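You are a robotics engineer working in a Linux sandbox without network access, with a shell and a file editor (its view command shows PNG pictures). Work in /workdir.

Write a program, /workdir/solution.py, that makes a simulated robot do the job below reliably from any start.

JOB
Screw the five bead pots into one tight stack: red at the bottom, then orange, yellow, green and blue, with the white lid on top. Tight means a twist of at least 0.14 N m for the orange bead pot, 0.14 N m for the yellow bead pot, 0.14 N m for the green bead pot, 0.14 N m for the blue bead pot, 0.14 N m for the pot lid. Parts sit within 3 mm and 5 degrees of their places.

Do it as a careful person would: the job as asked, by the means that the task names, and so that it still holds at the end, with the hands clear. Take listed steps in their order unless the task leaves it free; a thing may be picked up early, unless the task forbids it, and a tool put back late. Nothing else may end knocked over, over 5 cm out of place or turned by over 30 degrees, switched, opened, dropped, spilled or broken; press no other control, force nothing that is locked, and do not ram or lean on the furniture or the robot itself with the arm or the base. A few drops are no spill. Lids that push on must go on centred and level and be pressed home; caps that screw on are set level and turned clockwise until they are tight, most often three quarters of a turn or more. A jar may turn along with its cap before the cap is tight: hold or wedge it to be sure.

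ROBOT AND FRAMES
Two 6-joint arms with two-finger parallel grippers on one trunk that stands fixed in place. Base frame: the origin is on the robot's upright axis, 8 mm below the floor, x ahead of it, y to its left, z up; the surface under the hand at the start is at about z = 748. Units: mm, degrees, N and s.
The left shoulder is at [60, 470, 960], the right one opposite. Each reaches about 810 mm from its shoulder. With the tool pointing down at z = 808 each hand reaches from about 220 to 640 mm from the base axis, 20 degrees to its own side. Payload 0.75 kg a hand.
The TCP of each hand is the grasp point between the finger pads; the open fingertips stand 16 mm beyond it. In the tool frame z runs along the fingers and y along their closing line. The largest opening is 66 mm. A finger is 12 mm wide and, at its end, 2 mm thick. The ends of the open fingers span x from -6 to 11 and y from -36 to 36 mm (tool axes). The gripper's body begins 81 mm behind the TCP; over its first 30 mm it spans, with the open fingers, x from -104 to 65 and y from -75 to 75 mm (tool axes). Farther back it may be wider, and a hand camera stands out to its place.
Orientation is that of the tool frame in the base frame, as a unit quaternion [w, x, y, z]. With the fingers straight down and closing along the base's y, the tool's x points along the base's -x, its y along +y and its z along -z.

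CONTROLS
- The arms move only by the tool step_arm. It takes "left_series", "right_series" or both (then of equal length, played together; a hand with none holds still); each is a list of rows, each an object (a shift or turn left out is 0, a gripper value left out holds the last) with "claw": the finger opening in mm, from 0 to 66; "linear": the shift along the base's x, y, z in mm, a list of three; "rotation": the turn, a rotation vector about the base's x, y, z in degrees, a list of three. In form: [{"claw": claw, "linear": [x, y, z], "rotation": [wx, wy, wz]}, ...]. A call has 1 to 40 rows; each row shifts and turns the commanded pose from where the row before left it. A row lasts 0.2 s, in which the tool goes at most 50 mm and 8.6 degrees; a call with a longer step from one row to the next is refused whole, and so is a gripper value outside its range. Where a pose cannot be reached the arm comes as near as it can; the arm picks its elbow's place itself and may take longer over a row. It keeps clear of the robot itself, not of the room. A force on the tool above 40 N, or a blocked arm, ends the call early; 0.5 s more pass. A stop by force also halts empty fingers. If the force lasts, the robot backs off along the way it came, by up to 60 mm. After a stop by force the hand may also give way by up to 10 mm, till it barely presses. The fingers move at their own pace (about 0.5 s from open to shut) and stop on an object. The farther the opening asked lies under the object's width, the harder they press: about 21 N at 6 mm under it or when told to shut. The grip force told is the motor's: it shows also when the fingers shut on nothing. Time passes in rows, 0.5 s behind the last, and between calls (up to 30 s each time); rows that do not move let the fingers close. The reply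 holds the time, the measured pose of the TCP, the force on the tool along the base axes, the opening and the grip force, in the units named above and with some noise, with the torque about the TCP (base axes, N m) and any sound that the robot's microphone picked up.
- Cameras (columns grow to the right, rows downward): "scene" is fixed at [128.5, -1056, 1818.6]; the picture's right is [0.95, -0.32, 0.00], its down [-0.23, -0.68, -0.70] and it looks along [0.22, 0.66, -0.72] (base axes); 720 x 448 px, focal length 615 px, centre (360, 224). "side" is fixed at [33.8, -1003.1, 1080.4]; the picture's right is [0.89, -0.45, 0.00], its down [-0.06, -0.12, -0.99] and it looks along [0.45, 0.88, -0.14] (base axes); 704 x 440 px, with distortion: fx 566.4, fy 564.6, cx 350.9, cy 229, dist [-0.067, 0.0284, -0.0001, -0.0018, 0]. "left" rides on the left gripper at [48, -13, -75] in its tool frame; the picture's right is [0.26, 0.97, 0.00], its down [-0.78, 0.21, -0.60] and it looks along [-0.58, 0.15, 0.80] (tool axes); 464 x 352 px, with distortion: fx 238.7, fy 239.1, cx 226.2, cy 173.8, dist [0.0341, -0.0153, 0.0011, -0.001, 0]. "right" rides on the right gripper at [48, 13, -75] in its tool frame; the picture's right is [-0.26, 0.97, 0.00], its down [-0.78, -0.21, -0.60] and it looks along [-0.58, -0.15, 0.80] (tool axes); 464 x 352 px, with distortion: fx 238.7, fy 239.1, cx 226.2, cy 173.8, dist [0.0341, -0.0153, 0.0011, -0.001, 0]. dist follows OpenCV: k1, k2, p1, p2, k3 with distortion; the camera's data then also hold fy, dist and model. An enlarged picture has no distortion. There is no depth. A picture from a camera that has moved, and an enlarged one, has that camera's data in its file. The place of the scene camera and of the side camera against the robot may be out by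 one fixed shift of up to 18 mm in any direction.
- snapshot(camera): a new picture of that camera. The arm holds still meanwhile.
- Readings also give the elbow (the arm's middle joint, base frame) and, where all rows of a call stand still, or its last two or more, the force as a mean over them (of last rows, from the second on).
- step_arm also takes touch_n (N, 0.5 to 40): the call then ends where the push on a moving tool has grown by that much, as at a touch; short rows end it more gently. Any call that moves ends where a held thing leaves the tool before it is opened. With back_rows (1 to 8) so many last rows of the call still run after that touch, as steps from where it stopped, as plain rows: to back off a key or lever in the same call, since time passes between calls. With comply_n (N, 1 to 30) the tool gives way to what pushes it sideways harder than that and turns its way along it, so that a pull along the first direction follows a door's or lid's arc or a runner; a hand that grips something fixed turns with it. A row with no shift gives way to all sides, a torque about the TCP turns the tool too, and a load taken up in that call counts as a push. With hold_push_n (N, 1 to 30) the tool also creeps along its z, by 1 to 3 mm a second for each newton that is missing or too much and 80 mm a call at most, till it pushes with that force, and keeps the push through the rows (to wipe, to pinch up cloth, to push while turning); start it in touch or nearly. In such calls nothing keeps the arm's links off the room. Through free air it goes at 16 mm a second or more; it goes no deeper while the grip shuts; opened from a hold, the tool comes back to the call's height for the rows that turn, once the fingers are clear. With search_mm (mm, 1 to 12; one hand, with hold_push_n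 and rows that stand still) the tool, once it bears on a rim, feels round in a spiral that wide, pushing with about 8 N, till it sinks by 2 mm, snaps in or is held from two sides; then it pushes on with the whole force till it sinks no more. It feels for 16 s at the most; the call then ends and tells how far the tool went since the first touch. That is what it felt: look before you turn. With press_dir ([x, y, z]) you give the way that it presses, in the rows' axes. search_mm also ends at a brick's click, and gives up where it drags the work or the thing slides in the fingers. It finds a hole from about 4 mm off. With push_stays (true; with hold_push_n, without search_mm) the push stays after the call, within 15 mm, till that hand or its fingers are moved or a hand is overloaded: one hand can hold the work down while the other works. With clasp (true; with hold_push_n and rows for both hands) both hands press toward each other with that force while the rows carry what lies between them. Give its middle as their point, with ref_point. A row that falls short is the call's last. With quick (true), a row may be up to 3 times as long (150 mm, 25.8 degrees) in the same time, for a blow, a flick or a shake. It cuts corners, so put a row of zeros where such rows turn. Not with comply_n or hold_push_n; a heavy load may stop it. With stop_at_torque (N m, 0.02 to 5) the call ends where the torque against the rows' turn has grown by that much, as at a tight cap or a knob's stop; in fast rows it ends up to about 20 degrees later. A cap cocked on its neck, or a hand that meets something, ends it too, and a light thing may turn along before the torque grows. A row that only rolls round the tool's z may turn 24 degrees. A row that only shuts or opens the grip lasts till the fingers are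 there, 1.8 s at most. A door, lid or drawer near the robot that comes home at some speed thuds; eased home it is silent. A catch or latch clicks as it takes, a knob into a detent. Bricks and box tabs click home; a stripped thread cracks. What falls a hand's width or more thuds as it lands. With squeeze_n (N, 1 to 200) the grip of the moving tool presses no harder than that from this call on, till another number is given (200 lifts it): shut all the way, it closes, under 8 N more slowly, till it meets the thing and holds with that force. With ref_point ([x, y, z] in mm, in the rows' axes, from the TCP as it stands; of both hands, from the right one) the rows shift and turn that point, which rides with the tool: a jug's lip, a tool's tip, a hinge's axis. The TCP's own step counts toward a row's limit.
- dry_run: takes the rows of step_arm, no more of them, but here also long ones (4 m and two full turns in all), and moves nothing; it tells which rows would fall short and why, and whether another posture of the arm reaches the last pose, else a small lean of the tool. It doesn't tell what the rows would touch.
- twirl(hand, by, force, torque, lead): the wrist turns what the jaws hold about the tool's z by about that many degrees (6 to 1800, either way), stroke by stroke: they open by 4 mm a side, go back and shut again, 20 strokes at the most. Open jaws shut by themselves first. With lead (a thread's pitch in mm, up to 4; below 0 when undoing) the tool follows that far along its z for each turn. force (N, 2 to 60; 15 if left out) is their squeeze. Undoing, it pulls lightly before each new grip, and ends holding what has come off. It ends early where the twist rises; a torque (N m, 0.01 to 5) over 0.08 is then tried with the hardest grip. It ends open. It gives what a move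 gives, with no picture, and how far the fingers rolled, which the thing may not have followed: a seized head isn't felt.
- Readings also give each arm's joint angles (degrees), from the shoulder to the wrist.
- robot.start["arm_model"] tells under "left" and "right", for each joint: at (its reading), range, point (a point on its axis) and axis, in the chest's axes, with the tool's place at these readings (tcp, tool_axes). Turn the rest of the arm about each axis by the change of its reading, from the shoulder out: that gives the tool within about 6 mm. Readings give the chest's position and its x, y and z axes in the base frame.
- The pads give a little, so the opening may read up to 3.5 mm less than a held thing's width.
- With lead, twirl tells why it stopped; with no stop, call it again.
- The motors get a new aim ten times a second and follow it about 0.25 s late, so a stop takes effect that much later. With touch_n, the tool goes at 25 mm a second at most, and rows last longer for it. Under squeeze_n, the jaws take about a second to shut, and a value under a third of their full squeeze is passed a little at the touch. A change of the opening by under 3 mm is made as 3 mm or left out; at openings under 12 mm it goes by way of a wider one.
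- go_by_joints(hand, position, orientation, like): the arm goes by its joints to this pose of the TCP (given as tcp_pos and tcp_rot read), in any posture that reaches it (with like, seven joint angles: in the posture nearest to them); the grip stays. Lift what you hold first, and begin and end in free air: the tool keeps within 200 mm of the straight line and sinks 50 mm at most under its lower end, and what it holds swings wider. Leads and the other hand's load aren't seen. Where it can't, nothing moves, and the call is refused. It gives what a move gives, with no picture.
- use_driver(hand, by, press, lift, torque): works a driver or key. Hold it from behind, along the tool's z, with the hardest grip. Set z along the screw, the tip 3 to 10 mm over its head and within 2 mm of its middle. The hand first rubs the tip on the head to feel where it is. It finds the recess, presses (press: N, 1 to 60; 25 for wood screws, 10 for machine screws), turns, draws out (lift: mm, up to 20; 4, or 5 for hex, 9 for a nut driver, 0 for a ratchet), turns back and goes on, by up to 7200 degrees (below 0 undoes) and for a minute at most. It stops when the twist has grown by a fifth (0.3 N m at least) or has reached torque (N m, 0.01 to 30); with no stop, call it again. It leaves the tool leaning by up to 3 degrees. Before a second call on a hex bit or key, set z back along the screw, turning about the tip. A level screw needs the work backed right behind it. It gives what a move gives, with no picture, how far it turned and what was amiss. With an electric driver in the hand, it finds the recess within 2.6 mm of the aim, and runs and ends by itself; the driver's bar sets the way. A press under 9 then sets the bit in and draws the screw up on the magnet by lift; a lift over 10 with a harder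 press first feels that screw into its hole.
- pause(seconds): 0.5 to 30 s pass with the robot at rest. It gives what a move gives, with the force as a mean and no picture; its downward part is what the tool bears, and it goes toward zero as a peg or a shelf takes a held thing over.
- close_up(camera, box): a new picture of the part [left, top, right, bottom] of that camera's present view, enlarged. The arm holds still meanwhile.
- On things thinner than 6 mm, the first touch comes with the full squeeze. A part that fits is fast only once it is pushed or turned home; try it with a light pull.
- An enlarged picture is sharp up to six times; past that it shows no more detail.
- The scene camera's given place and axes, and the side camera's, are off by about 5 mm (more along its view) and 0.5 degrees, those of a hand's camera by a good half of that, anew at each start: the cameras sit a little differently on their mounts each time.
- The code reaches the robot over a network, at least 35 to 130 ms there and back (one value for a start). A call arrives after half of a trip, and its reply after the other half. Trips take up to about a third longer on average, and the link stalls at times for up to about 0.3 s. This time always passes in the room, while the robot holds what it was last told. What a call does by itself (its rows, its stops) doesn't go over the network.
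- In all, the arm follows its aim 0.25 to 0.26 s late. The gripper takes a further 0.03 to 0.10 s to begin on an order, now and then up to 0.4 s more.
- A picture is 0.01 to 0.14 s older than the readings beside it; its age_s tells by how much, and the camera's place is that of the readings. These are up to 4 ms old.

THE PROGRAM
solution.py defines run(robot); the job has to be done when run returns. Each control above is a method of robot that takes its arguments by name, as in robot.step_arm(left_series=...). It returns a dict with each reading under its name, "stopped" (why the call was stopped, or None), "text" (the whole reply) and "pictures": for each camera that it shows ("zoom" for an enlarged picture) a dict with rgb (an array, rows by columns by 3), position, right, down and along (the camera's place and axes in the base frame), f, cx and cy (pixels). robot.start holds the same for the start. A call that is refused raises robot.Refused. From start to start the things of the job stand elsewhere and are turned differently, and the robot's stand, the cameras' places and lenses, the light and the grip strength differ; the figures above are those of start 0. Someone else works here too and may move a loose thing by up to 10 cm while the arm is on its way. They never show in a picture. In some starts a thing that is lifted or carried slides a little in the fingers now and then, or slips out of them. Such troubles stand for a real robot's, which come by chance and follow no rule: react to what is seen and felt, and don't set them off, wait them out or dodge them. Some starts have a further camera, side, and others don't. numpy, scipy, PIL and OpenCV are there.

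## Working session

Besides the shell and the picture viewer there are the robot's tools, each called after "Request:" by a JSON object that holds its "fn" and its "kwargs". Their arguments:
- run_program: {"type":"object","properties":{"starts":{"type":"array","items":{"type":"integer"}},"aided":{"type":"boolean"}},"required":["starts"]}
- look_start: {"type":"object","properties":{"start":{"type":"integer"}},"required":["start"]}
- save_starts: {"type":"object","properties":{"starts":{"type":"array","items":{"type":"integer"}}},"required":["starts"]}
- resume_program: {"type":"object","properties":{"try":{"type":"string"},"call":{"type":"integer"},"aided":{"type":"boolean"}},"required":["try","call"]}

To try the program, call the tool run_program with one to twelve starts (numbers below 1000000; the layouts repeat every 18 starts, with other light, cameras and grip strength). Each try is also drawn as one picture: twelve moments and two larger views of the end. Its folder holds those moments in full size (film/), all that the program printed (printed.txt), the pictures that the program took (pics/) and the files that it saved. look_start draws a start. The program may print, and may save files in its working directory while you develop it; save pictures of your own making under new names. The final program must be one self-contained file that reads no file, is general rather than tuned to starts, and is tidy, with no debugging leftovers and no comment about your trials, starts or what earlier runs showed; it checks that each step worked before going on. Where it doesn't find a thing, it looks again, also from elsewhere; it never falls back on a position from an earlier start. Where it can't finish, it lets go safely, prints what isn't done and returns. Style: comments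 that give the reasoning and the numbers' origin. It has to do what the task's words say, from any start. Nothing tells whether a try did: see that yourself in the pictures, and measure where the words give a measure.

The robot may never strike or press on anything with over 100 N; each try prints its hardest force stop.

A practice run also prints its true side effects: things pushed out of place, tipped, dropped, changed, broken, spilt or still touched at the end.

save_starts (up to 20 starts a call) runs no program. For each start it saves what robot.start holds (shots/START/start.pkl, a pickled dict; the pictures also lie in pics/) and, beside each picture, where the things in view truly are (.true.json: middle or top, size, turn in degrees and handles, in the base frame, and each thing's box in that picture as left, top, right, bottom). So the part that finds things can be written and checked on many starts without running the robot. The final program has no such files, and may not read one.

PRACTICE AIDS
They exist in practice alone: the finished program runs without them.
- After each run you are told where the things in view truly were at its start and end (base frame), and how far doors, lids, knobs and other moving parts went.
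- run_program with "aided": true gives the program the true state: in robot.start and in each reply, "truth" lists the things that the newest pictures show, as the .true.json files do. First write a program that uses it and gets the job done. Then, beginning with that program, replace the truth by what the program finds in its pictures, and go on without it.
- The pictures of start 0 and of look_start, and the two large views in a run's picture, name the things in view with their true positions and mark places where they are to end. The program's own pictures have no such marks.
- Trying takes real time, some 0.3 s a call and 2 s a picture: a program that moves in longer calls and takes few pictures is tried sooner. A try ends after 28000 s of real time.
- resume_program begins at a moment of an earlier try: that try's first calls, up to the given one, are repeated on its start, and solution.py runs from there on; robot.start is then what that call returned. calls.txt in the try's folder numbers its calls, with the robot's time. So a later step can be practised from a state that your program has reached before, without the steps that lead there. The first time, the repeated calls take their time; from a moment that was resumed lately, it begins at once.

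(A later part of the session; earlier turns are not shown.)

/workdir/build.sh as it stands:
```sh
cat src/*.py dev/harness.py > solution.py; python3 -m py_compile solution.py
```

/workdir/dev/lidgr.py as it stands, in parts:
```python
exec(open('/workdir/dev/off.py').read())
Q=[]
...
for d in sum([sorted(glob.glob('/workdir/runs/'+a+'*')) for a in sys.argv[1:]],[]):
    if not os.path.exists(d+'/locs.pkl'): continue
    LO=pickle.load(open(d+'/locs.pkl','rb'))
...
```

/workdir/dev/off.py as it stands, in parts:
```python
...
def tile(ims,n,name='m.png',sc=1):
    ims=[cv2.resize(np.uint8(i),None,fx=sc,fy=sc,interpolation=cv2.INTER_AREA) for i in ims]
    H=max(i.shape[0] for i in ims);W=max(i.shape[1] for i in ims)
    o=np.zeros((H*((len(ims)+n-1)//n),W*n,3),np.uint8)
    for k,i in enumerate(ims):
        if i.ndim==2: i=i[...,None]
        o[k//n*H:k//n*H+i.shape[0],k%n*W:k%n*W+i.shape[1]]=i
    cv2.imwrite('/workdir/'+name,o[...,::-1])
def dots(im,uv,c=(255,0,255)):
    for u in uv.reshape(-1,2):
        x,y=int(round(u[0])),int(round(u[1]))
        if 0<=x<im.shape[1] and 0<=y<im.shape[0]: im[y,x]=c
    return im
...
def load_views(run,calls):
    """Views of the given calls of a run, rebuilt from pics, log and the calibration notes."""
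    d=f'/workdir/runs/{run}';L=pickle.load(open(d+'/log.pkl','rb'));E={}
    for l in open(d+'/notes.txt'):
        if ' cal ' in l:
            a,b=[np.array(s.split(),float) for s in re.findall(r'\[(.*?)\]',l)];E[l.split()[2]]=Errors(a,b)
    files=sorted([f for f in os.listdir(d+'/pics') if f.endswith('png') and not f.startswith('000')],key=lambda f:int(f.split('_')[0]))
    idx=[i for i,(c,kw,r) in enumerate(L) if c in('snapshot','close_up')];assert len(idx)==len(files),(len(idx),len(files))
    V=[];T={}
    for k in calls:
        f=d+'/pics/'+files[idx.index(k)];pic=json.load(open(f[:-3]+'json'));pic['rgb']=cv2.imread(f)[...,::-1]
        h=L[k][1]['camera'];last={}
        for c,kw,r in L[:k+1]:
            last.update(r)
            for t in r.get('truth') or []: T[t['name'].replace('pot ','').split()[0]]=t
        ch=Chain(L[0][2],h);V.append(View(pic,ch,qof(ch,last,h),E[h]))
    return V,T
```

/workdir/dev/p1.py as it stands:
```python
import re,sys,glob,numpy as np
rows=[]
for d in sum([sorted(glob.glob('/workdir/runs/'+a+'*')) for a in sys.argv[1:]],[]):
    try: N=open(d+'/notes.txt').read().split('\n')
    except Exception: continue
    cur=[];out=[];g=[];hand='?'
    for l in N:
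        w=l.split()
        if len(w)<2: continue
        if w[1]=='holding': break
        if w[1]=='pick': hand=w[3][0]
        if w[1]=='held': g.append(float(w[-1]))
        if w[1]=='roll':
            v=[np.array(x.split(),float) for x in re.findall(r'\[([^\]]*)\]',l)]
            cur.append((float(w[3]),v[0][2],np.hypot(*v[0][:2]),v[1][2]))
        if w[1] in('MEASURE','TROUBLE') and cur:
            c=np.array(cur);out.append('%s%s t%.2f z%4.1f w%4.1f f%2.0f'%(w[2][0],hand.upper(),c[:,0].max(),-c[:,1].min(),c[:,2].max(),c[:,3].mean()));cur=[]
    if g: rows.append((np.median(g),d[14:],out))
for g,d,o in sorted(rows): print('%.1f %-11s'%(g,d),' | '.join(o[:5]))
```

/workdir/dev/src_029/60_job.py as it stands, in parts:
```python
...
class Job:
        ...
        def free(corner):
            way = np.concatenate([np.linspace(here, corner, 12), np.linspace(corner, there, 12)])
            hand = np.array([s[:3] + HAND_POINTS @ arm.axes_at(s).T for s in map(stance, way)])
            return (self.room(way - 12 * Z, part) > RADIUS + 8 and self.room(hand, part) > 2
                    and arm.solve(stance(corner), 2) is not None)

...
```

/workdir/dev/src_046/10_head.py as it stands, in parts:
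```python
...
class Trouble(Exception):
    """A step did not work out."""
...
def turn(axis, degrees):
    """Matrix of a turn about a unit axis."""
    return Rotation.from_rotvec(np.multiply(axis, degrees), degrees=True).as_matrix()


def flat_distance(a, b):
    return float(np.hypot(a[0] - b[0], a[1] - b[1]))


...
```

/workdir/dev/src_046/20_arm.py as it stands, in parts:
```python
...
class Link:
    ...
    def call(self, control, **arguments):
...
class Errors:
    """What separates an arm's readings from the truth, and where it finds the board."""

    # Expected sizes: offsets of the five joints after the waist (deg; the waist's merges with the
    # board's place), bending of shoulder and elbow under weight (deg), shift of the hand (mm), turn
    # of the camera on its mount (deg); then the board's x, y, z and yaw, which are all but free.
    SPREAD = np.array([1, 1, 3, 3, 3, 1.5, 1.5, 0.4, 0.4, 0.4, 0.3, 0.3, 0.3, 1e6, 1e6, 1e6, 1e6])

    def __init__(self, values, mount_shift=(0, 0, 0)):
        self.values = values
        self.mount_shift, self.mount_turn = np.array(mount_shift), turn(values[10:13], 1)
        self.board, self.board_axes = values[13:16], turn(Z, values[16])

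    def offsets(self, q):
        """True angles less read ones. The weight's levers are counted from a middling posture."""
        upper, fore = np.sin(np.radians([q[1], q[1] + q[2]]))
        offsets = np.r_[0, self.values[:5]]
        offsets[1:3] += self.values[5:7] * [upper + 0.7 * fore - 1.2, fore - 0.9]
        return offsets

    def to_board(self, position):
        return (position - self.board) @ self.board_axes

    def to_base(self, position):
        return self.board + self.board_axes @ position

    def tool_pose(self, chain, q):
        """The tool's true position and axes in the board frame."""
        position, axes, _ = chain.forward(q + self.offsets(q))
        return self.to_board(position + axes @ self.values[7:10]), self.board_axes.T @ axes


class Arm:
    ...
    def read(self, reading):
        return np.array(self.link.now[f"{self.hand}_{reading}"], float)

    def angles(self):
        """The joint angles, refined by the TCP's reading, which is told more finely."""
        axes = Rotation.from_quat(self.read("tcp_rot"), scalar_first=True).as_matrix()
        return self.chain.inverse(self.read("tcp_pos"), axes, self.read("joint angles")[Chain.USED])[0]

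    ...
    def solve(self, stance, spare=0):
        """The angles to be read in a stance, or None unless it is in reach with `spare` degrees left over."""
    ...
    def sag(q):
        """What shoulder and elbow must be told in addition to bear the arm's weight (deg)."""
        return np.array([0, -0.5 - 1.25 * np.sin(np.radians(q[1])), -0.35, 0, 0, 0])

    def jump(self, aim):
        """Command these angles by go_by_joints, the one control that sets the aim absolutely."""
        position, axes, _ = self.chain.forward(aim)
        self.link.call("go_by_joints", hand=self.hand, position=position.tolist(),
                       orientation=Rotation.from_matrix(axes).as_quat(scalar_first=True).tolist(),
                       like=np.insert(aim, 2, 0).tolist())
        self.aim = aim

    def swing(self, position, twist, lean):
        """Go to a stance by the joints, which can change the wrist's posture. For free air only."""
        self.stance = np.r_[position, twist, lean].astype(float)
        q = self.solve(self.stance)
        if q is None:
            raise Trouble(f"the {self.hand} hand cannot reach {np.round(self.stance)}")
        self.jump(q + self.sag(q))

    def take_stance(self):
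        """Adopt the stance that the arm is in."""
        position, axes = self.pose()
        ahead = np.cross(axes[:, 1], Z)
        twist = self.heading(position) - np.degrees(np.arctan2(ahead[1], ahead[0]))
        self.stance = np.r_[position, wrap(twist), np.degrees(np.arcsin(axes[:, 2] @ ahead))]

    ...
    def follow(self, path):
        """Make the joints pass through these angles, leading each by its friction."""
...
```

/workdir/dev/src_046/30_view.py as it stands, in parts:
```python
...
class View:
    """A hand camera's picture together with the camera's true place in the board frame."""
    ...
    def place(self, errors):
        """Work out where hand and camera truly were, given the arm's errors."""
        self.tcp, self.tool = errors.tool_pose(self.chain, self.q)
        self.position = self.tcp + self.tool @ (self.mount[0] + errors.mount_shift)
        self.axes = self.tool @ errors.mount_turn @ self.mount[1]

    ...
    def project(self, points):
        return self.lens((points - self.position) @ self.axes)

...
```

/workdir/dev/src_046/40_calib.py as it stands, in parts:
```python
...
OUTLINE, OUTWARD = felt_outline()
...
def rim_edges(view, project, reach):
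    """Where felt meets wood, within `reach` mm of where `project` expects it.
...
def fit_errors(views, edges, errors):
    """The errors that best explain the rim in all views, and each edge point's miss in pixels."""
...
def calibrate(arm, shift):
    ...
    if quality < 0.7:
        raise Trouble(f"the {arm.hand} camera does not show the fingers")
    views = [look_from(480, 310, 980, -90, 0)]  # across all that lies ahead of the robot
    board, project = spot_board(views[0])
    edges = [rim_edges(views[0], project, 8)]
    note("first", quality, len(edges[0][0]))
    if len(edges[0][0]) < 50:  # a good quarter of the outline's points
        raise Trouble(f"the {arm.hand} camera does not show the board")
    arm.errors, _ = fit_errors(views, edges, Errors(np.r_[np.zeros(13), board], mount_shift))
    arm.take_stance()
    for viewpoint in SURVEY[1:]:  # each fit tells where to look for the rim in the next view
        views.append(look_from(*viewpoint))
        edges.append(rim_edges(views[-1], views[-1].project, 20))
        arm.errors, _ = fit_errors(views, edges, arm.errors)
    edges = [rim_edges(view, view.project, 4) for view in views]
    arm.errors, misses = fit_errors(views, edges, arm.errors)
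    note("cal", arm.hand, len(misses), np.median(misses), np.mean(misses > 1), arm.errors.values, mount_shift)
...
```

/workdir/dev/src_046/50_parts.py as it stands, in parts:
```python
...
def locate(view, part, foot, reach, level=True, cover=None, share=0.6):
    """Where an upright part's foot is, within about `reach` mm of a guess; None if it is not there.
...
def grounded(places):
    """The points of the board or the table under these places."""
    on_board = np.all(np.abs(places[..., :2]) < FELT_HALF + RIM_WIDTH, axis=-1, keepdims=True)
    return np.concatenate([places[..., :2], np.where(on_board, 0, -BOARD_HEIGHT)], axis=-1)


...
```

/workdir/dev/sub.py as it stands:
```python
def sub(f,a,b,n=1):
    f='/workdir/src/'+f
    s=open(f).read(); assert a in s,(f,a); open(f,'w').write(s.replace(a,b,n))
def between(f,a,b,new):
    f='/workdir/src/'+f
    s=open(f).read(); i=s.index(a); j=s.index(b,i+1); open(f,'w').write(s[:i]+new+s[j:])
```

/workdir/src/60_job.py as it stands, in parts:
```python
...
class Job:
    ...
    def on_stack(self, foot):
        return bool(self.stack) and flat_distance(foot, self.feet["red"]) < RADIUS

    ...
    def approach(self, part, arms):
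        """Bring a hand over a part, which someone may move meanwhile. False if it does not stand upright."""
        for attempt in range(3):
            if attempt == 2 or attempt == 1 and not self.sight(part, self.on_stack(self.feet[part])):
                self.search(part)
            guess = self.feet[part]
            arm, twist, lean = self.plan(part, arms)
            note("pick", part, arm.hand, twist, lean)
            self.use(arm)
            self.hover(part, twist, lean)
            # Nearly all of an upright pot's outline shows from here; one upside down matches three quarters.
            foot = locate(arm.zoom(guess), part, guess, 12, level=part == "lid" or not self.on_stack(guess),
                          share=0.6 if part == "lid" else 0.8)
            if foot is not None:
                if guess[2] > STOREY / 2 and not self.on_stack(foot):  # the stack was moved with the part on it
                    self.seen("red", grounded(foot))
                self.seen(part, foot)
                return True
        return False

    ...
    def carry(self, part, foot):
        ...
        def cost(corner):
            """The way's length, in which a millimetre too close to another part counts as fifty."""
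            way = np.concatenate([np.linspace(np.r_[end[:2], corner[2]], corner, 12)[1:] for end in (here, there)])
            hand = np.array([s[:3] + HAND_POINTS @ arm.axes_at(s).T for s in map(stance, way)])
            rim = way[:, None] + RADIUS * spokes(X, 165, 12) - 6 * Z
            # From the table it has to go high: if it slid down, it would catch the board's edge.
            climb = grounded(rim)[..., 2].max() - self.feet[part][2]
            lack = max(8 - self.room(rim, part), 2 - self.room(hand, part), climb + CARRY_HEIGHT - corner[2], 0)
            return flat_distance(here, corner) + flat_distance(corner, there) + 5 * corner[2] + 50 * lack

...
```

View /workdir/m.png

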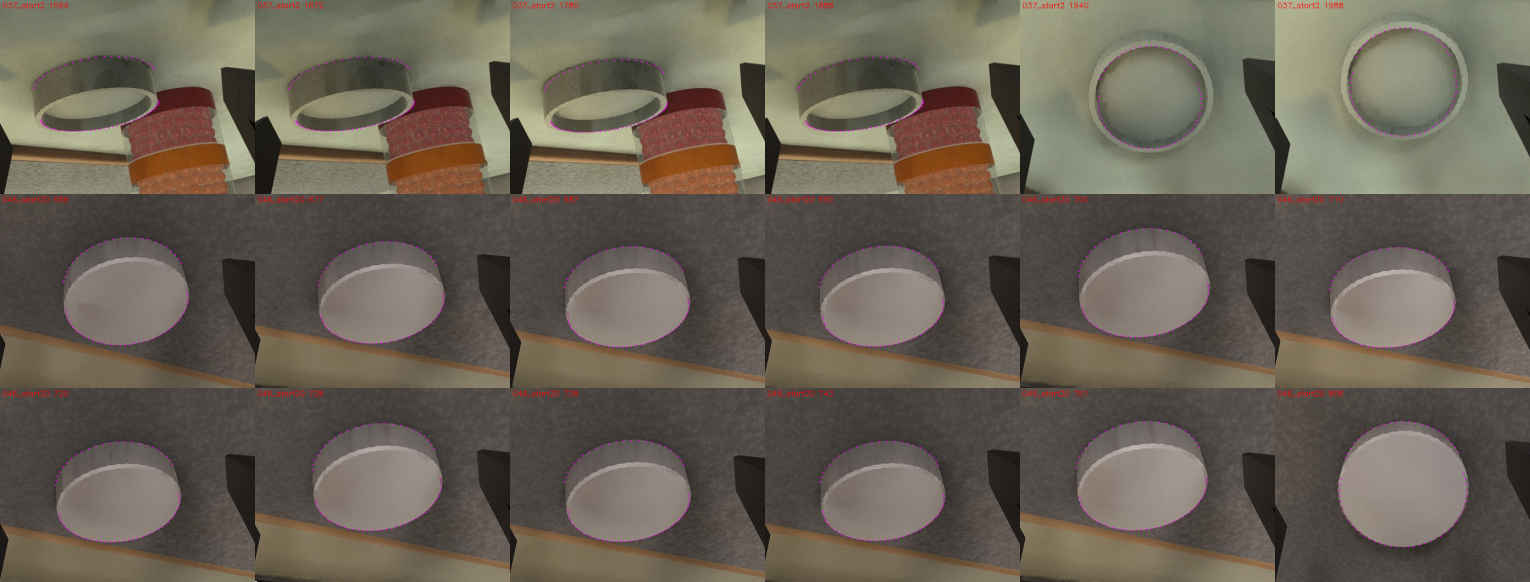

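```bash
cd /workdir && cat > dev/potgr.py <<'EOF'
exec(open('/workdir/dev/off.py').read())
Q=[]
def note(*a,**k): Q.append((a[3],k['pts']))
rng=np.random.default_rng(0);R=[];ims=[]
for d in sum([sorted(glob.glob('/workdir/runs/'+a+'*')) for a in sys.argv[1:]],[]):
    if not os.path.exists(d+'/locs.pkl'): continue
    LO=pickle.load(open(d+'/locs.pkl','rb'))
    for k,a,vd,pts in LO:
        if a[1]=='lid' or a[2][2] not in (0,-8): continue
        v=View.__new__(View);v.__dict__.update(vd);v.rgb=np.float32(v.rgb)
        if sum(l[0]==k for l in LO)>1: continue
        g=a[2]+rng.normal(size=3)*[3,3,0]
        f=locate(v,a[1],g,12,level=False,share=-1);row=[a[3],Q[-1][0],flat_distance(f,a[2]),f[2]-a[2][2]]
        if a[3]>0.8: R.append(row)
        if row[0]<0.88 and row[1]>0.6 or (row[1]>0.6 and abs(row[3])>3.5):
            print(d[14:],k,a[1],np.array(row))
            im=np.uint8(v.rgb).copy()
            for u in v.project(Q[-1][1]): cv2.circle(im,(int(round(u[0])),int(round(u[1]))),1,(255,0,255),-1)
            cv2.putText(im,'%s %d'%(d[14:],k),(4,24),0,.8,(255,0,0));ims.append(cv2.resize(im,(464,352),interpolation=cv2.INTER_AREA))
print(len(R));print(np.percentile(R,[0,1,5,50,95,99,100],axis=0))
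tile(ims[:24],6,sc=0.55)
EOF
python3 dev/potgr.py 03 040 046; grep -h ' cal ' runs/03[5-8]*/notes.txt runs/046*/notes.txt | sed 's/.*\[\(.*\)\] \[.*/\1/' | awk '{print $7}' | sort -n | tr '\n' ' '
```

```text
030_start2 212 orange [0.27 0.77 5.75 2.54]
030_start2 507 yellow [  0.71   0.68   8.35 -22.77]
030_start2 547 yellow [  0.47   0.67  17.08 -20.91]
030_start2 555 yellow [  0.47   0.69  16.37 -20.9 ]
030_start2 572 yellow [  0.46   0.66  17.21 -21.89]
030_start2 628 yellow [  0.61   0.74   4.92 -16.8 ]
030_start2 668 yellow [  0.47   0.75  10.92 -14.24]
030_start2 676 yellow [  0.47   0.66  16.82 -21.99]
030_start2 693 yellow [  0.68   0.7    7.56 -21.94]
030_start2 735 yellow [  0.47   0.73  11.97 -15.76]
030_start2 743 yellow [  0.47   0.7   16.61 -20.61]
030_start2 760 yellow [  0.47   0.71  16.51 -20.31]
030_start2 812 yellow [  0.47   0.69  14.02 -18.49]
030_start2 820 yellow [  0.47   0.71  15.74 -20.87]
030_start2 830 yellow [  0.48   0.7   14.6  -19.53]
030_start2 880 yellow [  0.47   0.74  14.95 -20.35]
030_start2 886 yellow [  0.47   0.71  14.99 -19.59]
030_start2 896 yellow [  0.48   0.69  13.47 -17.83]
030_start2 950 yellow [  0.47   0.7   10.92 -13.49]
030_start2 958 yellow [  0.6    0.71   7.22 -20.72]
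030_start2 968 yellow [  0.47   0.72  11.03 -13.75]
030_start2 1020 yellow [  0.47   0.67  15.01 -19.49]
030_start2 1028 yellow [  0.47   0.69  11.11 -13.45]
030_start2 1038 yellow [  0.47   0.68  14.78 -19.92]
032_start0 471 green [0.87 0.88 0.13 0.59]
032_start14 186 red [0.86 0.89 1.27 4.1 ]
032_start17 146 red [0.92 0.91 1.09 3.73]
032_start17 676 green [ 0.84  0.86  0.71 -2.24]
032_start17 880 blue [0.89 0.92 1.17 3.86]
032_start5 552 green [ 0.85  0.9   0.35 -1.2 ]
034_start17 146 red [0.93 0.92 1.25 4.32]
034_start4 465 green [0.87 0.89 0.11 0.37]
036_start2 327 orange [ 0.56  0.63 10.17 -8.33]
036_start2 380 orange [ 0.66  0.71  1.85 -4.56]
036_start2 481 orange [ 0.56  0.64 10.42 -8.59]
036_start2 514 orange [ 0.61  0.62  1.27 -3.53]
036_start2 522 orange [ 0.6   0.72  2.14 -4.5 ]
036_start2 575 orange [ 0.57  0.69  9.17 -5.66]
036_start2 676 orange [ 0.56  0.67 10.26 -8.58]
036_start3 247 orange [  0.47   0.67  15.46 -18.89]
036_start3 289 orange [  0.47   0.66  16.76 -20.34]
036_start3 577 yellow [  0.55   0.68   8.16 -10.82]
036_start3 587 yellow [  0.63   0.69   8.04 -10.51]
036_start3 713 yellow [0.66 0.69 0.58 0.41]
036_start3 961 green [0.47 0.62 2.58 5.9 ]
036_start3 1061 green [ 0.74  0.69  1.86 -2.34]
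036_start3 1071 green [ 0.75  0.69  2.12 -3.35]
036_start3 1125 green [  0.61   0.61   5.44 -22.19]
036_start3 1133 green [ 0.7   0.65  2.39 -2.69]
036_start3 1143 green [ 0.75  0.66  0.82 -2.03]
036_start3 1223 green [ 0.69  0.72  1.13 -2.92]
036_start3 1231 green [ 0.69  0.71  0.74 -2.07]
036_start3 1241 green [ 0.72  0.7   1.06 -2.95]
036_start3 1291 green [  0.42   0.69  17.21 -18.28]
036_start3 1299 green [  0.45   0.61   8.68 -10.41]
036_start3 1437 green [ 0.63  0.9   2.02 -6.67]
036_start3 1447 green [ 0.62  0.91  2.08 -7.05]
036_start3 1497 green [ 0.7   0.89  1.79 -6.81]
036_start3 1505 green [ 0.67  0.89  1.91 -6.98]
036_start3 1515 green [ 0.7   0.89  1.97 -6.76]
036_start3 1568 green [ 0.75  0.89  1.48 -6.73]
036_start3 1576 green [ 0.79  0.89  1.78 -6.42]
036_start3 1586 green [ 0.77  0.91  1.9  -7.05]
036_start7 247 orange [  0.47   0.74  15.1  -18.62]
037_start10 713 orange [ 0.19  0.71 17.76  5.02]
037_start10 1055 orange [ 0.18  0.73 18.5   2.93]
037_start11 262 orange [0.47 0.81 7.18 5.73]
037_start11 579 yellow [  0.47   0.69  14.87 -19.71]
037_start11 650 yellow [  0.47   0.68  11.59 -14.56]
037_start11 658 yellow [  0.47   0.71  11.37 -14.1 ]
037_start11 675 yellow [  0.47   0.69  16.04 -20.28]
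037_start11 1021 green [  0.55   0.62   6.56 -19.99]
037_start11 1085 green [  0.41   0.66   5.62 -18.4 ]
037_start2 588 yellow [  0.57   0.69   3.58 -16.23]
037_start2 598 yellow [  0.47   0.71  14.91 -19.66]
037_start2 663 yellow [ 0.58  0.67  1.55 -3.79]
037_start2 673 yellow [  0.53   0.66   8.75 -12.86]
037_start2 986 green [ 0.8   0.81  0.09 -0.3 ]
037_start2 1145 blue [  0.6    0.68   6.68 -21.05]
037_start2 1187 blue [  0.65   0.63   7.67 -23.41]
037_start7 548 yellow [  0.59   0.73   6.59 -19.77]
037_start7 558 yellow [  0.56   0.73   3.45 -15.87]
037_start7 777 yellow [ 0.45  0.62  4.72 -5.2 ]
037_start7 912 yellow [  0.61   0.68   3.25 -15.83]
037_start7 922 yellow [  0.57   0.7    3.1  -15.54]
037_start7 999 yellow [ 0.54  0.62  8.14 10.54]
037_start7 1077 yellow [ 0.69  0.7   0.77 -1.21]
038_start18 148 red [0.92 0.92 1.23 3.52]
038_start20 226 red [ 0.87  0.92  0.53 -1.96]
038_start23 450 green [ 0.87  0.91  0.02 -0.13]
046_start0 401 green [0.87 0.89 0.14 0.5 ]
046_start20 413 green [0.87 0.89 0.54 2.  ]
046_start36 463 green [0.87 0.87 0.03 0.01]
046_start41 403 green [ 0.87  0.89  0.1  -0.4 ]
382
[[ 0.8   0.81  0.01 -2.24]
 [ 0.87  0.87  0.02 -1.37]
 [ 0.88  0.88  0.04 -0.84]
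 [ 0.93  0.93  0.18  0.32]
 [ 0.96  0.96  0.73  2.09]
 [ 0.97  0.97  1.25  3.56]
 [ 0.98  0.98  1.42  4.32]]
-2.7 -1.9 -1.2 -1.2 -1. -1. -0.9 -0.9 -0.8 -0.7 -0.7 -0.6 -0.6 -0.6 -0.5 -0.5 -0.5 -0.5 -0.5 -0.4 -0.3 -0.3 -0.3 -0.3 -0.3 -0.3 -0.2 -0.2 -0.2 -0.1 -0.1 -0.1 -0.1 -0.1 0. 0.1 0.1 0.1 0.1 0.1 0.1 0.3 0.3 0.3 0.3 0.3 0.4 0.5 0.7 0.9 0.9 1.1 1.3 1.4 1.5 1.6 1.7 1.9 2.1 2.1 2.4 2.7 2.9 8.3 
```

View /workdir/m.png

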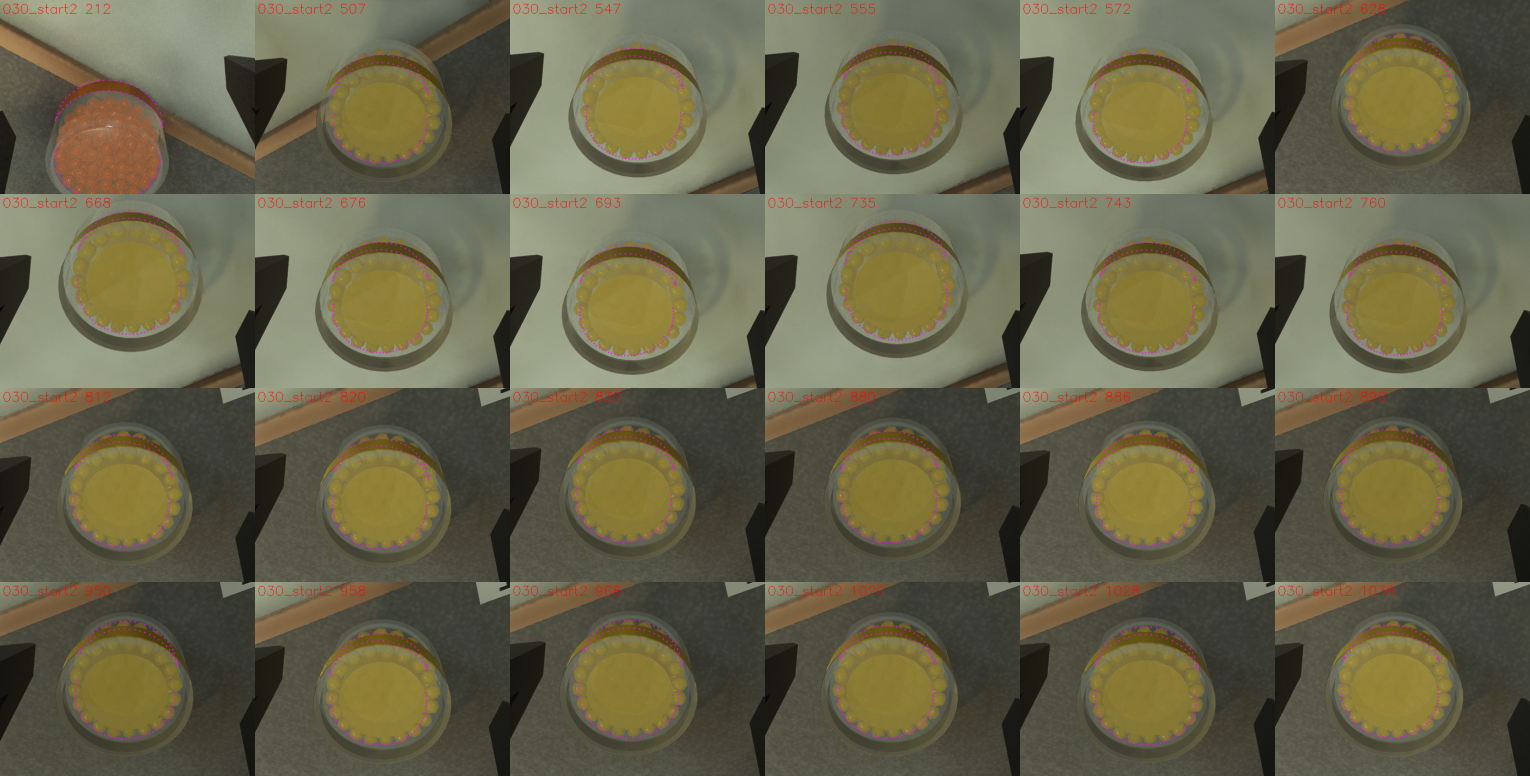

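```bash
cd /workdir && grep ' cal right' runs/*start20/notes.txt runs/046_start38/notes.txt | cut -c1-200; cat > dev/recal.py <<'EOF'
exec(open('/workdir/dev/off.py').read())
np.set_printoptions(precision=1)
def note(*a,**k): pass
run,h=sys.argv[1:3]
L=pickle.load(open(f'/workdir/runs/{run}/log.pkl','rb'))
ks=[i for i,(c,kw,r) in enumerate(L) if c=='snapshot' and kw['camera']==h][:8]
V,T=load_views(run,ks)
for l in open(f'/workdir/runs/{run}/notes.txt'):
    if ' cal '+h in l: E=Errors(*[np.array(s.split(),float) for s in re.findall(r'\[(.*?)\]',l)])
ed=[rim_edges(v,v.project,4) for v in V];E,m=fit_errors(V,ed,E);print(E.values)
ims=[];i=0
for v,e in zip(V,ed):
    n=len(e[0]);print(v.q,n,'%.2f %.2f'%(np.median(m[i:i+n]),np.mean(m[i:i+n]>1)));i+=n
    im=np.uint8(v.rgb).copy();dots(im,v.project(OUTLINE));dots(im,e[1],(0,255,255));ims.append(im)
tile(ims,4,sc=0.95)
for j in range(8):
    e,m=fit_errors(V[:j]+V[j+1:],ed[:j]+ed[j+1:],E);print(j,e.values,'%.2f'%np.median(m))
EOF
python3 dev/recal.py 046_start20 right
```

```text
runs/038_start20/notes.txt:#182 cal right 689 0.18 0.01 [ -0.3   0.4   0.7   0.2   0.7  -0.1  -1.9  -0.9   0.   -0.1  -0.    0.1  -0.  513.3  22.3 754.4  -3. ] [0.6 2.3 2.2]
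runs/046_start20/notes.txt:#102 cal right 702 0.22 0.01 [  0.    0.9   0.7  -1.7   0.5  -0.5   8.3  -0.8   0.   -0.1   0.1  -0.   -0.  513.6  22.  743.8  -2.8] [0.6 2.4 2.7]
runs/046_start38/notes.txt:#102 cal right 699 0.21 0.01 [ -0.2   0.6   0.8  -0.6   0.4  -0.1   1.9  -0.9  -0.1  -0.   -0.   -0.2   0.1 513.6  22.8 749.9  -2.8] [ 2.7  0.2 -3.6]
[  0.    0.9   0.7  -1.7   0.5  -0.5   8.8  -0.7  -0.   -0.1   0.1  -0.   -0.  513.5  22.  743.8  -2.8]
[ 20.8  18.9  80.1   0.   81.4 -69.3] 139 0.17 0.00
[35.5 23.9 71.9 -0.8 84.3  7.7] 92 0.26 0.03
[45.5 34.4 63.8 -0.7 81.7 87.4] 62 0.14 0.00
[  47.7   39.9   53.9   -0.9   86.2 -120.2] 55 0.17 0.00
[53.4 34.6 66.1 -5.3 60.1 12.5] 82 0.40 0.02
[60.6 51.4 31.4 -0.8 97.3 13.3] 105 0.23 0.00
[ 61.   52.9  39.8  -0.9  87.7 113.1] 76 0.17 0.05
[49.7  8.1 90.6 -0.9 81.1 52.2] 91 0.27 0.00
0 [ -0.2   1.3   0.7  -1.8   0.5  -0.3   8.3  -0.3  -0.   -0.1   0.1  -0.2  -0.  512.6  21.7 744.3  -2.7] 0.24
1 [  0.3   1.3   0.7  -1.6   0.4  -0.6  -0.2  -0.9  -0.1  -0.    0.1  -0.1   0.  514.2  22.8 744.   -2.7] 0.18
2 [  0.2   1.    0.7  -1.8   0.5  -0.5   8.3  -0.8  -0.1  -0.1   0.1  -0.    0.  513.6  22.3 742.1  -2.8] 0.22
3 [ -0.1   1.1   0.7  -1.6   0.4  -0.4   8.    0.   -0.2  -0.    0.   -0.1   0.1 512.8  21.3 744.5  -2.8] 0.22
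4 [ -0.2   0.7   0.6  -1.8   0.6  -0.4  14.3  -1.1   0.1  -0.    0.1   0.1  -0.1 514.   21.4 743.8  -2.9] 0.17
5 [ -0.5  -0.7   0.7   1.3   0.8   0.    0.1  -1.    0.2   0.    0.    0.1  -0.1 513.3  21.8 760.   -3. ] 0.15
6 [  0.    0.8   0.7  -1.3   0.5  -0.5   7.2  -0.5  -0.1  -0.1   0.1  -0.1   0.  513.6  21.7 745.5  -2.8] 0.24
7 [  0.1   0.6   0.9  -0.8   0.4  -0.9   2.4  -0.8  -0.2  -0.1   0.1   0.    0.  513.1  23.1 747.6  -2.8] 0.20
```

View /workdir/m.png

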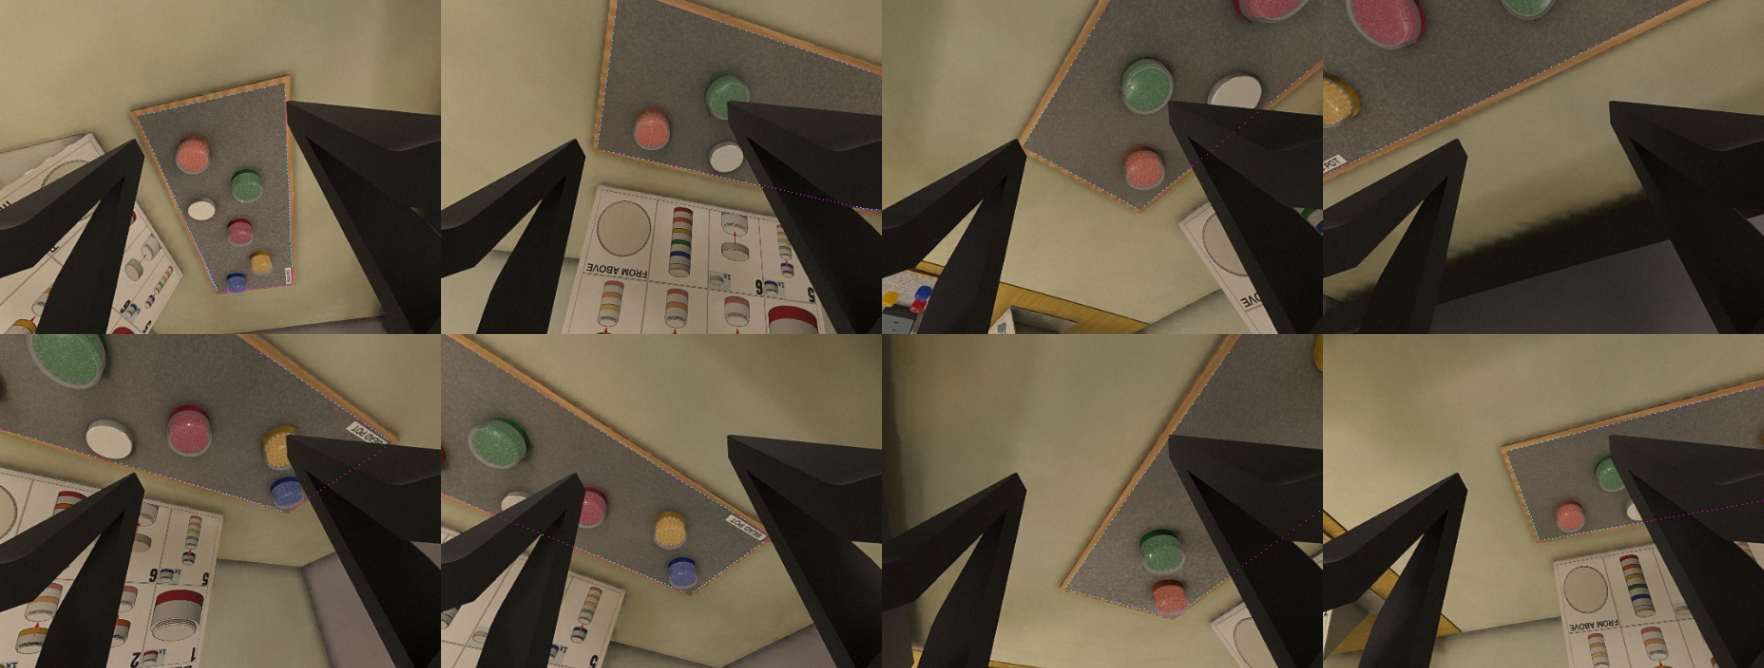

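```bash
cd /workdir && cat > dev/recal2.py <<'EOF'
exec(open('/workdir/dev/off.py').read())
def note(*a,**k): pass
S0=Errors.SPREAD.copy()
def fit2(views,edges,errors,spread,quad):
    def misses(values):
        trial=Errors(values,errors.mount_shift)
        for view in views: view.place(trial)
        return np.concatenate([((view.project(OUTLINE[f])-p)*n).sum(1) for view,(f,p,n) in zip(views,edges)])
    rep=25 if quad else 1
    x0=errors.values*(spread>1e-3)
    v=least_squares(lambda v:np.r_[misses(v),np.tile(v/spread/rep**.5,rep)],x0,loss='soft_l1',f_scale=.5,x_scale='jac',max_nfev=40).x
    return Errors(v,errors.mount_shift)
def sp(**k):
    s=S0.copy()
    for i,x in k.items(): s[int(i[1:])]=x
    return s
VAR={'cur':(S0,0),'noelb':(sp(_6=1e-4),0),'quad':(S0,1),'noelb/3':(sp(_6=1e-4)/3,0),'nobend':(sp(_5=1e-4,_6=1e-4),0),'nobend/3':(sp(_5=1e-4,_6=1e-4)/3,0),'nobend,off.3':(sp(_0=.2,_1=.2,_5=1e-4,_6=1e-4),0),'nobend,off0':(sp(_0=1e-4,_1=1e-4,_5=1e-4,_6=1e-4),0)}
R={k:[] for k in VAR}
for d in sum([sorted(glob.glob('/workdir/runs/'+a+'*')) for a in sys.argv[1:]],[]):
  run=d[14:]
  if not os.path.exists(d+'/locs.pkl'): continue
  L=pickle.load(open(d+'/log.pkl','rb'));LO=pickle.load(open(d+'/locs.pkl','rb'))
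  for h in('left','right'):
    ks=[i for i,(c,kw,r) in enumerate(L) if c=='snapshot' and kw['camera']==h][:8]
    try: V,T=load_views(run,ks)
    except Exception as e: print(run,e);continue
    for l in open(d+'/notes.txt'):
        if ' cal '+h in l: E=Errors(*[np.array(s.split(),float) for s in re.findall(r'\[(.*?)\]',l)])
    ed=[rim_edges(v,v.project,4) for v in V];obs=[]
    for k,a,vd,pts in LO:
        if L[k][1]['camera']!=h or sum(l[0]==k for l in LO)>1: continue
        v=View.__new__(View);v.__dict__.update(vd);v.rgb=np.float32(v.rgb);v.chain=V[0].chain
        if ((a[2]-v.tcp)@v.tool)[2]<45 or a[3]<(0.5 if a[1]=='lid' else 0.85): continue
        if a[2][2] in(0,-8): z=a[2][2];f=locate(v,a[1],a[2],12,level=False,share=.85)
        else: continue
        if f is not None: obs.append((v,(f-v.position)@v.axes,z))
    for n,(s,qd) in VAR.items():
        e=fit2(V,ed,E,s,qd)
        for v,c,z in obs[:10]: v.place(e);R[n].append((v.position+v.axes@c)[2]-z)
for n,r in R.items(): print(n,len(r),'rms %.2f'%np.std(r),np.percentile(r,[0,2,50,98,100]))
EOF
time python3 dev/recal2.py 035 038 046
```

```text
cur 217 rms 1.36 [-2.65 -1.1   0.25  6.14  8.04]
noelb 217 rms 0.75 [-2.82 -1.44  0.28  2.19  2.65]
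quad 217 rms 0.88 [-2.65 -1.18  0.29  3.03  3.82]
noelb/3 217 rms 0.77 [-2.79 -1.26  0.25  2.16  2.74]
nobend 217 rms 0.80 [-3.04 -1.52  0.39  2.32  2.78]
nobend/3 217 rms 0.84 [-3.11 -1.45  0.4   2.22  3.28]
nobend,off.3 217 rms 0.80 [-2.87 -1.36  0.42  2.3   3.15]
nobend,off0 217 rms 0.77 [-2.18 -1.14  0.43  1.95  3.38]
real	1m12.953s
user	2m8.444s
sys	0m1.095s
```

```bash
cd /workdir && cat > /tmp/e2.py <<'EOF'
exec(open('/workdir/dev/sub.py').read())
A='20_arm.py'
between(A,"    # Expected sizes: offsets","    def to_board(",'''    # Expected sizes: offsets of the five joints after the waist (deg; the waist's merges with the
    # board's place), bending of the shoulder under weight (deg), shift of the hand (mm), turn of
    # the camera on its mount (deg); then the board's x, y, z and yaw, which are all but free.
    SPREAD = np.array([1, 1, 3, 3, 3, 1.5, 0.4, 0.4, 0.4, 0.3, 0.3, 0.3, 1e6, 1e6, 1e6, 1e6])

    def __init__(self, values, mount_shift=(0, 0, 0)):
        self.values = values
        self.mount_shift, self.mount_turn = np.array(mount_shift), turn(values[9:12], 1)
        self.board, self.board_axes = values[12:15], turn(Z, values[15])

    def offsets(self, q):
        """True angles less read ones. The weight's lever is counted from a middling posture."""
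        upper, fore = np.sin(np.radians([q[1], q[1] + q[2]]))
        offsets = np.r_[0, self.values[:5]]
        offsets[1] += self.values[5] * (upper + 0.7 * fore - 1.2)
        return offsets

''')
sub(A,"axes @ self.values[7:10]","axes @ self.values[6:9]")
sub('40_calib.py',"np.zeros(13), board","np.zeros(12), board")
between(A,"    def swing(","    def take_stance(",'''    def leap(self, aim, splits=3):
        """Jump to distant angles. Where the robot finds no way, it is asked for the way in parts."""
        try:
            self.jump(aim)
        except Trouble:
            note("SPLIT", splits, aim)
            if not splits:
                raise
            self.leap(0.6 * self.angles() + 0.4 * aim, splits - 1)
            self.leap(aim, splits - 1)

    def swing(self, position, twist, lean):
        """Go to a stance by the joints, which can change the wrist's posture. For free air only."""
        stance = np.r_[position, twist, lean].astype(float)
        q = self.solve(stance)
        if q is None:
            raise Trouble(f"the {self.hand} hand cannot reach {np.round(stance)}")
        self.leap(q + self.sag(q))
        self.stance = stance

''')
J='60_job.py'
sub(J,'''level=part == "lid" or not self.on_stack(guess),
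                          share=0.6 if part == "lid" else 0.8)
            if foot is not None:
''','''level=part == "lid" and self.on_stack(guess),
                          share=0.6 if part == "lid" else 0.8)
            if foot is not None and abs(foot[2] - guess[2]) < BOARD_HEIGHT + 3:
''')
sub(J,"climb = grounded(rim)[..., 2].max() - self.feet[part][2]","climb = grounded(rim)[..., 2].max() - grounded(here)[2]")
EOF
python3 /tmp/e2.py; grep -n "grounded(" src/60_job.py; grep -B3 -A1 REFUSED runs/046_start0/notes.txt | grep -v roll | cut -c1-150 | head -8
```

```text
107:                self.feet[part], self.hues[part] = grounded(foot), hue
122:                self.seen(part, grounded(foot) + storey * STOREY * Z)
179:                    self.seen("red", grounded(foot))
230:            climb = grounded(rim)[..., 2].max() - grounded(here)[2]
264:        places = grounded(np.array([(x, y) for x in (-190, -170, -150, *range(-70, 71, 20))
285:        self.feet[pot] = grounded(middle)
474:        helper, foot = self.arms[self.arm is self.arms[0]], grounded(self.feet["red"])
513:            self.refuge = self.feet[top] + self.site - grounded(self.feet[top])
537:                beside = grounded(self.feet["red"] + BESIDE * self.arm.side * Y)
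559:            self.feet[self.part] = np.r_[foot[:2], self.top()] if self.on_stack(foot) else grounded(foot)
#862 loc lid [-176.3  -20.1  135.6] 0.95
#862 loc blue [-176.5  -20.1  106.8] 0.81
#862 MEASURE lid [ 0.   0.  28.9] [ 0.2 -0.1  0. ] | lid 337 -2 896 y-125 t0 | blu 337 -2 878 y73 t0 | red 338 -2 765 y-18 t0
#868 REFUSED
#869 settle 0 [-0.6 -0.8 -0.7] [-0.1 -0.1]
--
#984 loc lid [-177.6  -20.3  135.2] 0.97
#984 loc blue [-177.7  -20.3  106.8] 0.80
```

```bash
cd /workdir && cat > /tmp/e3.py <<'EOF'
exec(open('/workdir/dev/sub.py').read())
between('20_arm.py',"        self.aim = aims[-1]\n","    def follow(",'''        try:
            for first in range(0, len(rows), 40):  # the most that a call takes
                reply = self.link.call("step_arm", **{f"{self.hand}_series": rows[first:first + 40]})
                if reply["stopped"] or "out of reach" in reply["text"]:
                    self.aim = self.angles()  # a stop leaves the robot's aim where the arm is
                    raise Trouble(f"the {self.hand} arm: {reply['stopped'] or 'out of reach'}")
                self.aim = aims[first:first + 40][-1]
        except Trouble:
            self.take_stance()
            raise

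''')
EOF
python3 /tmp/e3.py; sh build.sh; cat dev/sum.py; grep -E 'SEAT orange|MEASURE orange' runs/046_start27/notes.txt runs/046_start42/notes.txt | cut -c1-200;  grep -E 'SEAT yellow|MEASURE yellow' runs/046_start39/notes.txt | cut -c1-200; python3 dev/p1.py 046 | tail -60 | cut -c1-150
```

```text
# per run: drift of the stack per phase, thread angles, troubles
import re,sys,pickle,glob,numpy as np
for d in sum([sorted(glob.glob('/workdir/runs/'+a+'*')) for a in sys.argv[1:]],[]):
    L=pickle.load(open(d+'/log.pkl','rb'));T={};H=[]
    for c,kw,r in L:
        for t in r.get('truth') or []:
            if 'pot' in t['name'] and 'board' not in t['name']: T[t['name'].replace('pot ','').split()[0]]=t
        H.append(dict(T))
    N=[l.split() for l in open(d+'/notes.txt')];P=['red','orange','yellow','green','blue','lid']
    out=[];dr=[]
    for b,p in zip(P,P[1:]):
        S=[int(l[0][1:]) for l in N if l[1:3]==['SEAT',p]];M=[int(l[0][1:]) for l in N if l[1:3]==['MEASURE',p]]
        if not S or not M: continue
        s=max(k for k in S if k<M[0]);rel=lambda k:H[k][p]['yaw']-H[k][b]['yaw']
        ang=lambda k:(rel(s)-rel(k))%360+360
        out.append('%s n%d %d/%d'%(p[0],len([k for k in S if k<M[0]]),ang(M[min(1,len(M)-1)]),ang(-1)))
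        ks=[S[0],s]+M[:2];xy=[np.array(H[k]['red']['centre'][:2]) for k in ks]
        dr.append(p[0]+' '.join('(%d,%d)'%tuple(b-a) for a,b in zip(xy,xy[1:])))
    print(d[14:],' | '.join(out),'grip',[l[-1] for l in N if l[1]=='held'][0])
runs/046_start27/notes.txt:#244 SEAT orange [0.6 0.8 0. ] [ 0.5 -0.5 38.1] | ora 323 6 789 y93 t2 | red 323 7 751 y-109 t0
runs/046_start27/notes.txt:#252 MEASURE orange [ 0.   0.  30.5] [0. 0. 0.] | ora 323 3 782 y135 t0 | red 323 3 751 y-129 t0 | red 323 3 751 y-129 t0
runs/046_start27/notes.txt:#264 SEAT orange [0.7 0.7 0. ] [ 0.2 -0.1 30.7] | ora 323 3 782 y135 t0 | red 323 3 751 y-129 t0
runs/046_start27/notes.txt:#322 MEASURE orange [ 0.   0.  28.4] [0. 0. 0.] | ora 326 1 779 y-128 t0 | red 326 1 751 y-140 t0 | red 326 1 751 y-140 t0
runs/046_start42/notes.txt:#219 SEAT orange [ 0.1 -0.1  0. ] [ 1.2 -1.4 60.7] | ora 347 -6 814 y106 t0 | red 345 -5 753 y-99 t0
runs/046_start42/notes.txt:#230 SEAT orange [-0.9 -2.7  0. ] [-0.1  0.  32.6] | ora 344 -7 786 y106 t0 | red 344 -7 753 y-99 t0
runs/046_start42/notes.txt:#238 MEASURE orange [ 0.   0.  31.7] [0. 0. 0.] | ora 341 -9 784 y147 t0 | red 341 -9 753 y106 t0 | red 341 -9 753 y106 t0
runs/046_start42/notes.txt:#254 SEAT orange [-0.6 -1.2  0. ] [-0.   0.2 31.5] | ora 340 -10 785 y147 t0 | red 340 -10 753 y106 t0
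runs/046_start42/notes.txt:#324 MEASURE orange [ 0.   0.  29.4] [0. 0. 0.] | ora 342 -10 782 y-163 t0 | red 342 -10 753 y68 t0 | red 342 -10 753 y68 t0
runs/046_start42/notes.txt:#334 SEAT orange [ 0.2 -0.1  0. ] [-0.1  0.  28.9] | ora 342 -10 782 y-163 t0 | red 342 -10 753 y68 t0
runs/046_start42/notes.txt:#380 MEASURE orange [ 0.   0.  28.1] [0. 0. 0.] | ora 345 -12 781 y-30 t0 | red 345 -12 753 y-66 t0 | red 345 -12 753 y-66 t0
#291 SEAT yellow [0.3 0.3 0. ] [ 0.1 -1.4 53.9] | yel 333 -9 848 y47 t0 | ora 333 -8 794 y-113 t0
#302 SEAT yellow [-0.6  0.   0. ] [-0.2  0.2 32.5] | yel 332 -8 827 y47 t0 | ora 332 -8 794 y-112 t0
#310 MEASURE yellow [ 0.   0.  30.7] [0. 0. 0.] | yel 333 -1 825 y88 t0 | ora 333 -1 794 y118 t0 | red 333 -1 766 y72 t0
#322 SEAT yellow [ 0.7 -0.2  0. ] [-0.1  0.  31.1] | yel 333 -1 825 y88 t0 | ora 333 -1 794 y118 t0
#392 MEASURE yellow [ 0.   0.  28.5] [0. 0. 0.] | yel 334 1 823 y137 t0 | ora 334 1 794 y95 t0 | red 334 1 766 y49 t0
#416 SEAT yellow [ 1.  -0.5  0. ] [-0.1  0.1 28.7] | yel 334 1 823 y137 t0 | ora 334 1 794 y95 t0
#462 MEASURE yellow [ 0.  0. 28.] [0. 0. 0.] | yel 329 0 822 y-98 t0 | ora 329 0 794 y-88 t0 | red 329 0 766 y-125 t0
21.0 046_start0  oR t0.13 z 2.0 w 1.7 f11 | yL t0.12 z 0.4 w 1.0 f13 | gR t0.12 z 0.6 w 2.2 f12 | bL t0.10 z 1.5 w 0.7 f11
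21.9 046_start14 oR t0.13 z 1.0 w 2.1 f12 | yL t0.16 z 0.4 w 0.5 f16 | gR t0.06 z 1.2 w 0.7 f10 | gR t0.11 z 0.6 w 2.6 f11 | bL t0.13 z 0.1 w 2.0 f11
24.9 046_start28 oR t0.11 z 0.8 w 2.6 f12 | yL t0.12 z 0.3 w 2.2 f12 | gR t0.14 z 0.4 w 0.7 f15 | bL t0.16 z 0.6 w 1.8 f13
25.9 046_start38 oR t0.12 z 0.8 w 1.3 f15 | yL t0.07 z 0.6 w 3.1 f13 | gR t0.14 z 0.7 w 2.0 f14 | bL t0.12 z 0.6 w 1.4 f14
26.1 046_start36 oR t0.04 z 0.5 w 4.0 f13 | yL t0.15 z 0.6 w 1.7 f15 | gR t0.07 z 0.5 w 4.2 f12 | bL t0.06 z 0.2 w 4.4 f14
27.9 046_start41 oR t0.16 z 0.4 w 1.4 f14 | yL t0.13 z 1.0 w 3.1 f17 | gR t0.16 z 0.6 w 2.1 f17 | bL t0.16 z 0.3 w 1.2 f16
32.0 046_start39 oR t0.06 z 0.3 w 4.2 f19 | yL t0.05 z 1.1 w 1.4 f17 | yL t0.16 z 0.3 w 2.8 f18 | gR t0.15 z 0.2 w 1.7 f18 | bL t0.17 z 0.2 w 1.3 f18
32.9 046_start37 oR t0.15 z 0.6 w 3.9 f17 | yL t0.20 z 0.6 w 0.8 f19 | gR t0.16 z 1.0 w 2.9 f19 | bL t0.19 z 0.7 w 2.2 f20
32.9 046_start42 oR t0.05 z 1.1 w 0.5 f19 | oR t0.17 z 1.1 w 1.3 f20 | yL t0.16 z 0.8 w 1.3 f18 | gR t0.15 z 0.6 w 2.6 f19 | bL t0.14 z 1.4 w 2.8 f18
33.0 046_start20 oR t0.04 z 0.5 w 4.3 f18 | yL t0.18 z 0.6 w 0.9 f19 | gR t0.15 z 1.2 w 1.7 f18 | bL t0.17 z 0.3 w 0.7 f18
33.1 046_start27 oR t0.14 z 1.3 w 2.5 f19 | yL t0.19 z 1.5 w 1.5 f21 | gR t0.18 z 0.5 w 1.8 f19 | bL t0.19 z 0.5 w 0.2 f20
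33.1 046_start40 oR t0.15 z 0.9 w 0.4 f17 | yL t0.19 z 0.4 w 0.4 f19 | gR t0.16 z 0.6 w 0.7 f19 | bL t0.18 z 1.2 w 1.9 f19 | bL t0.23 z 0.2 w 1.3 f20
```

```bash
cd /workdir && rm -rf dev/src_048 && cp -r src dev/src_048 && sh build.sh
```

```text
(no output)
```

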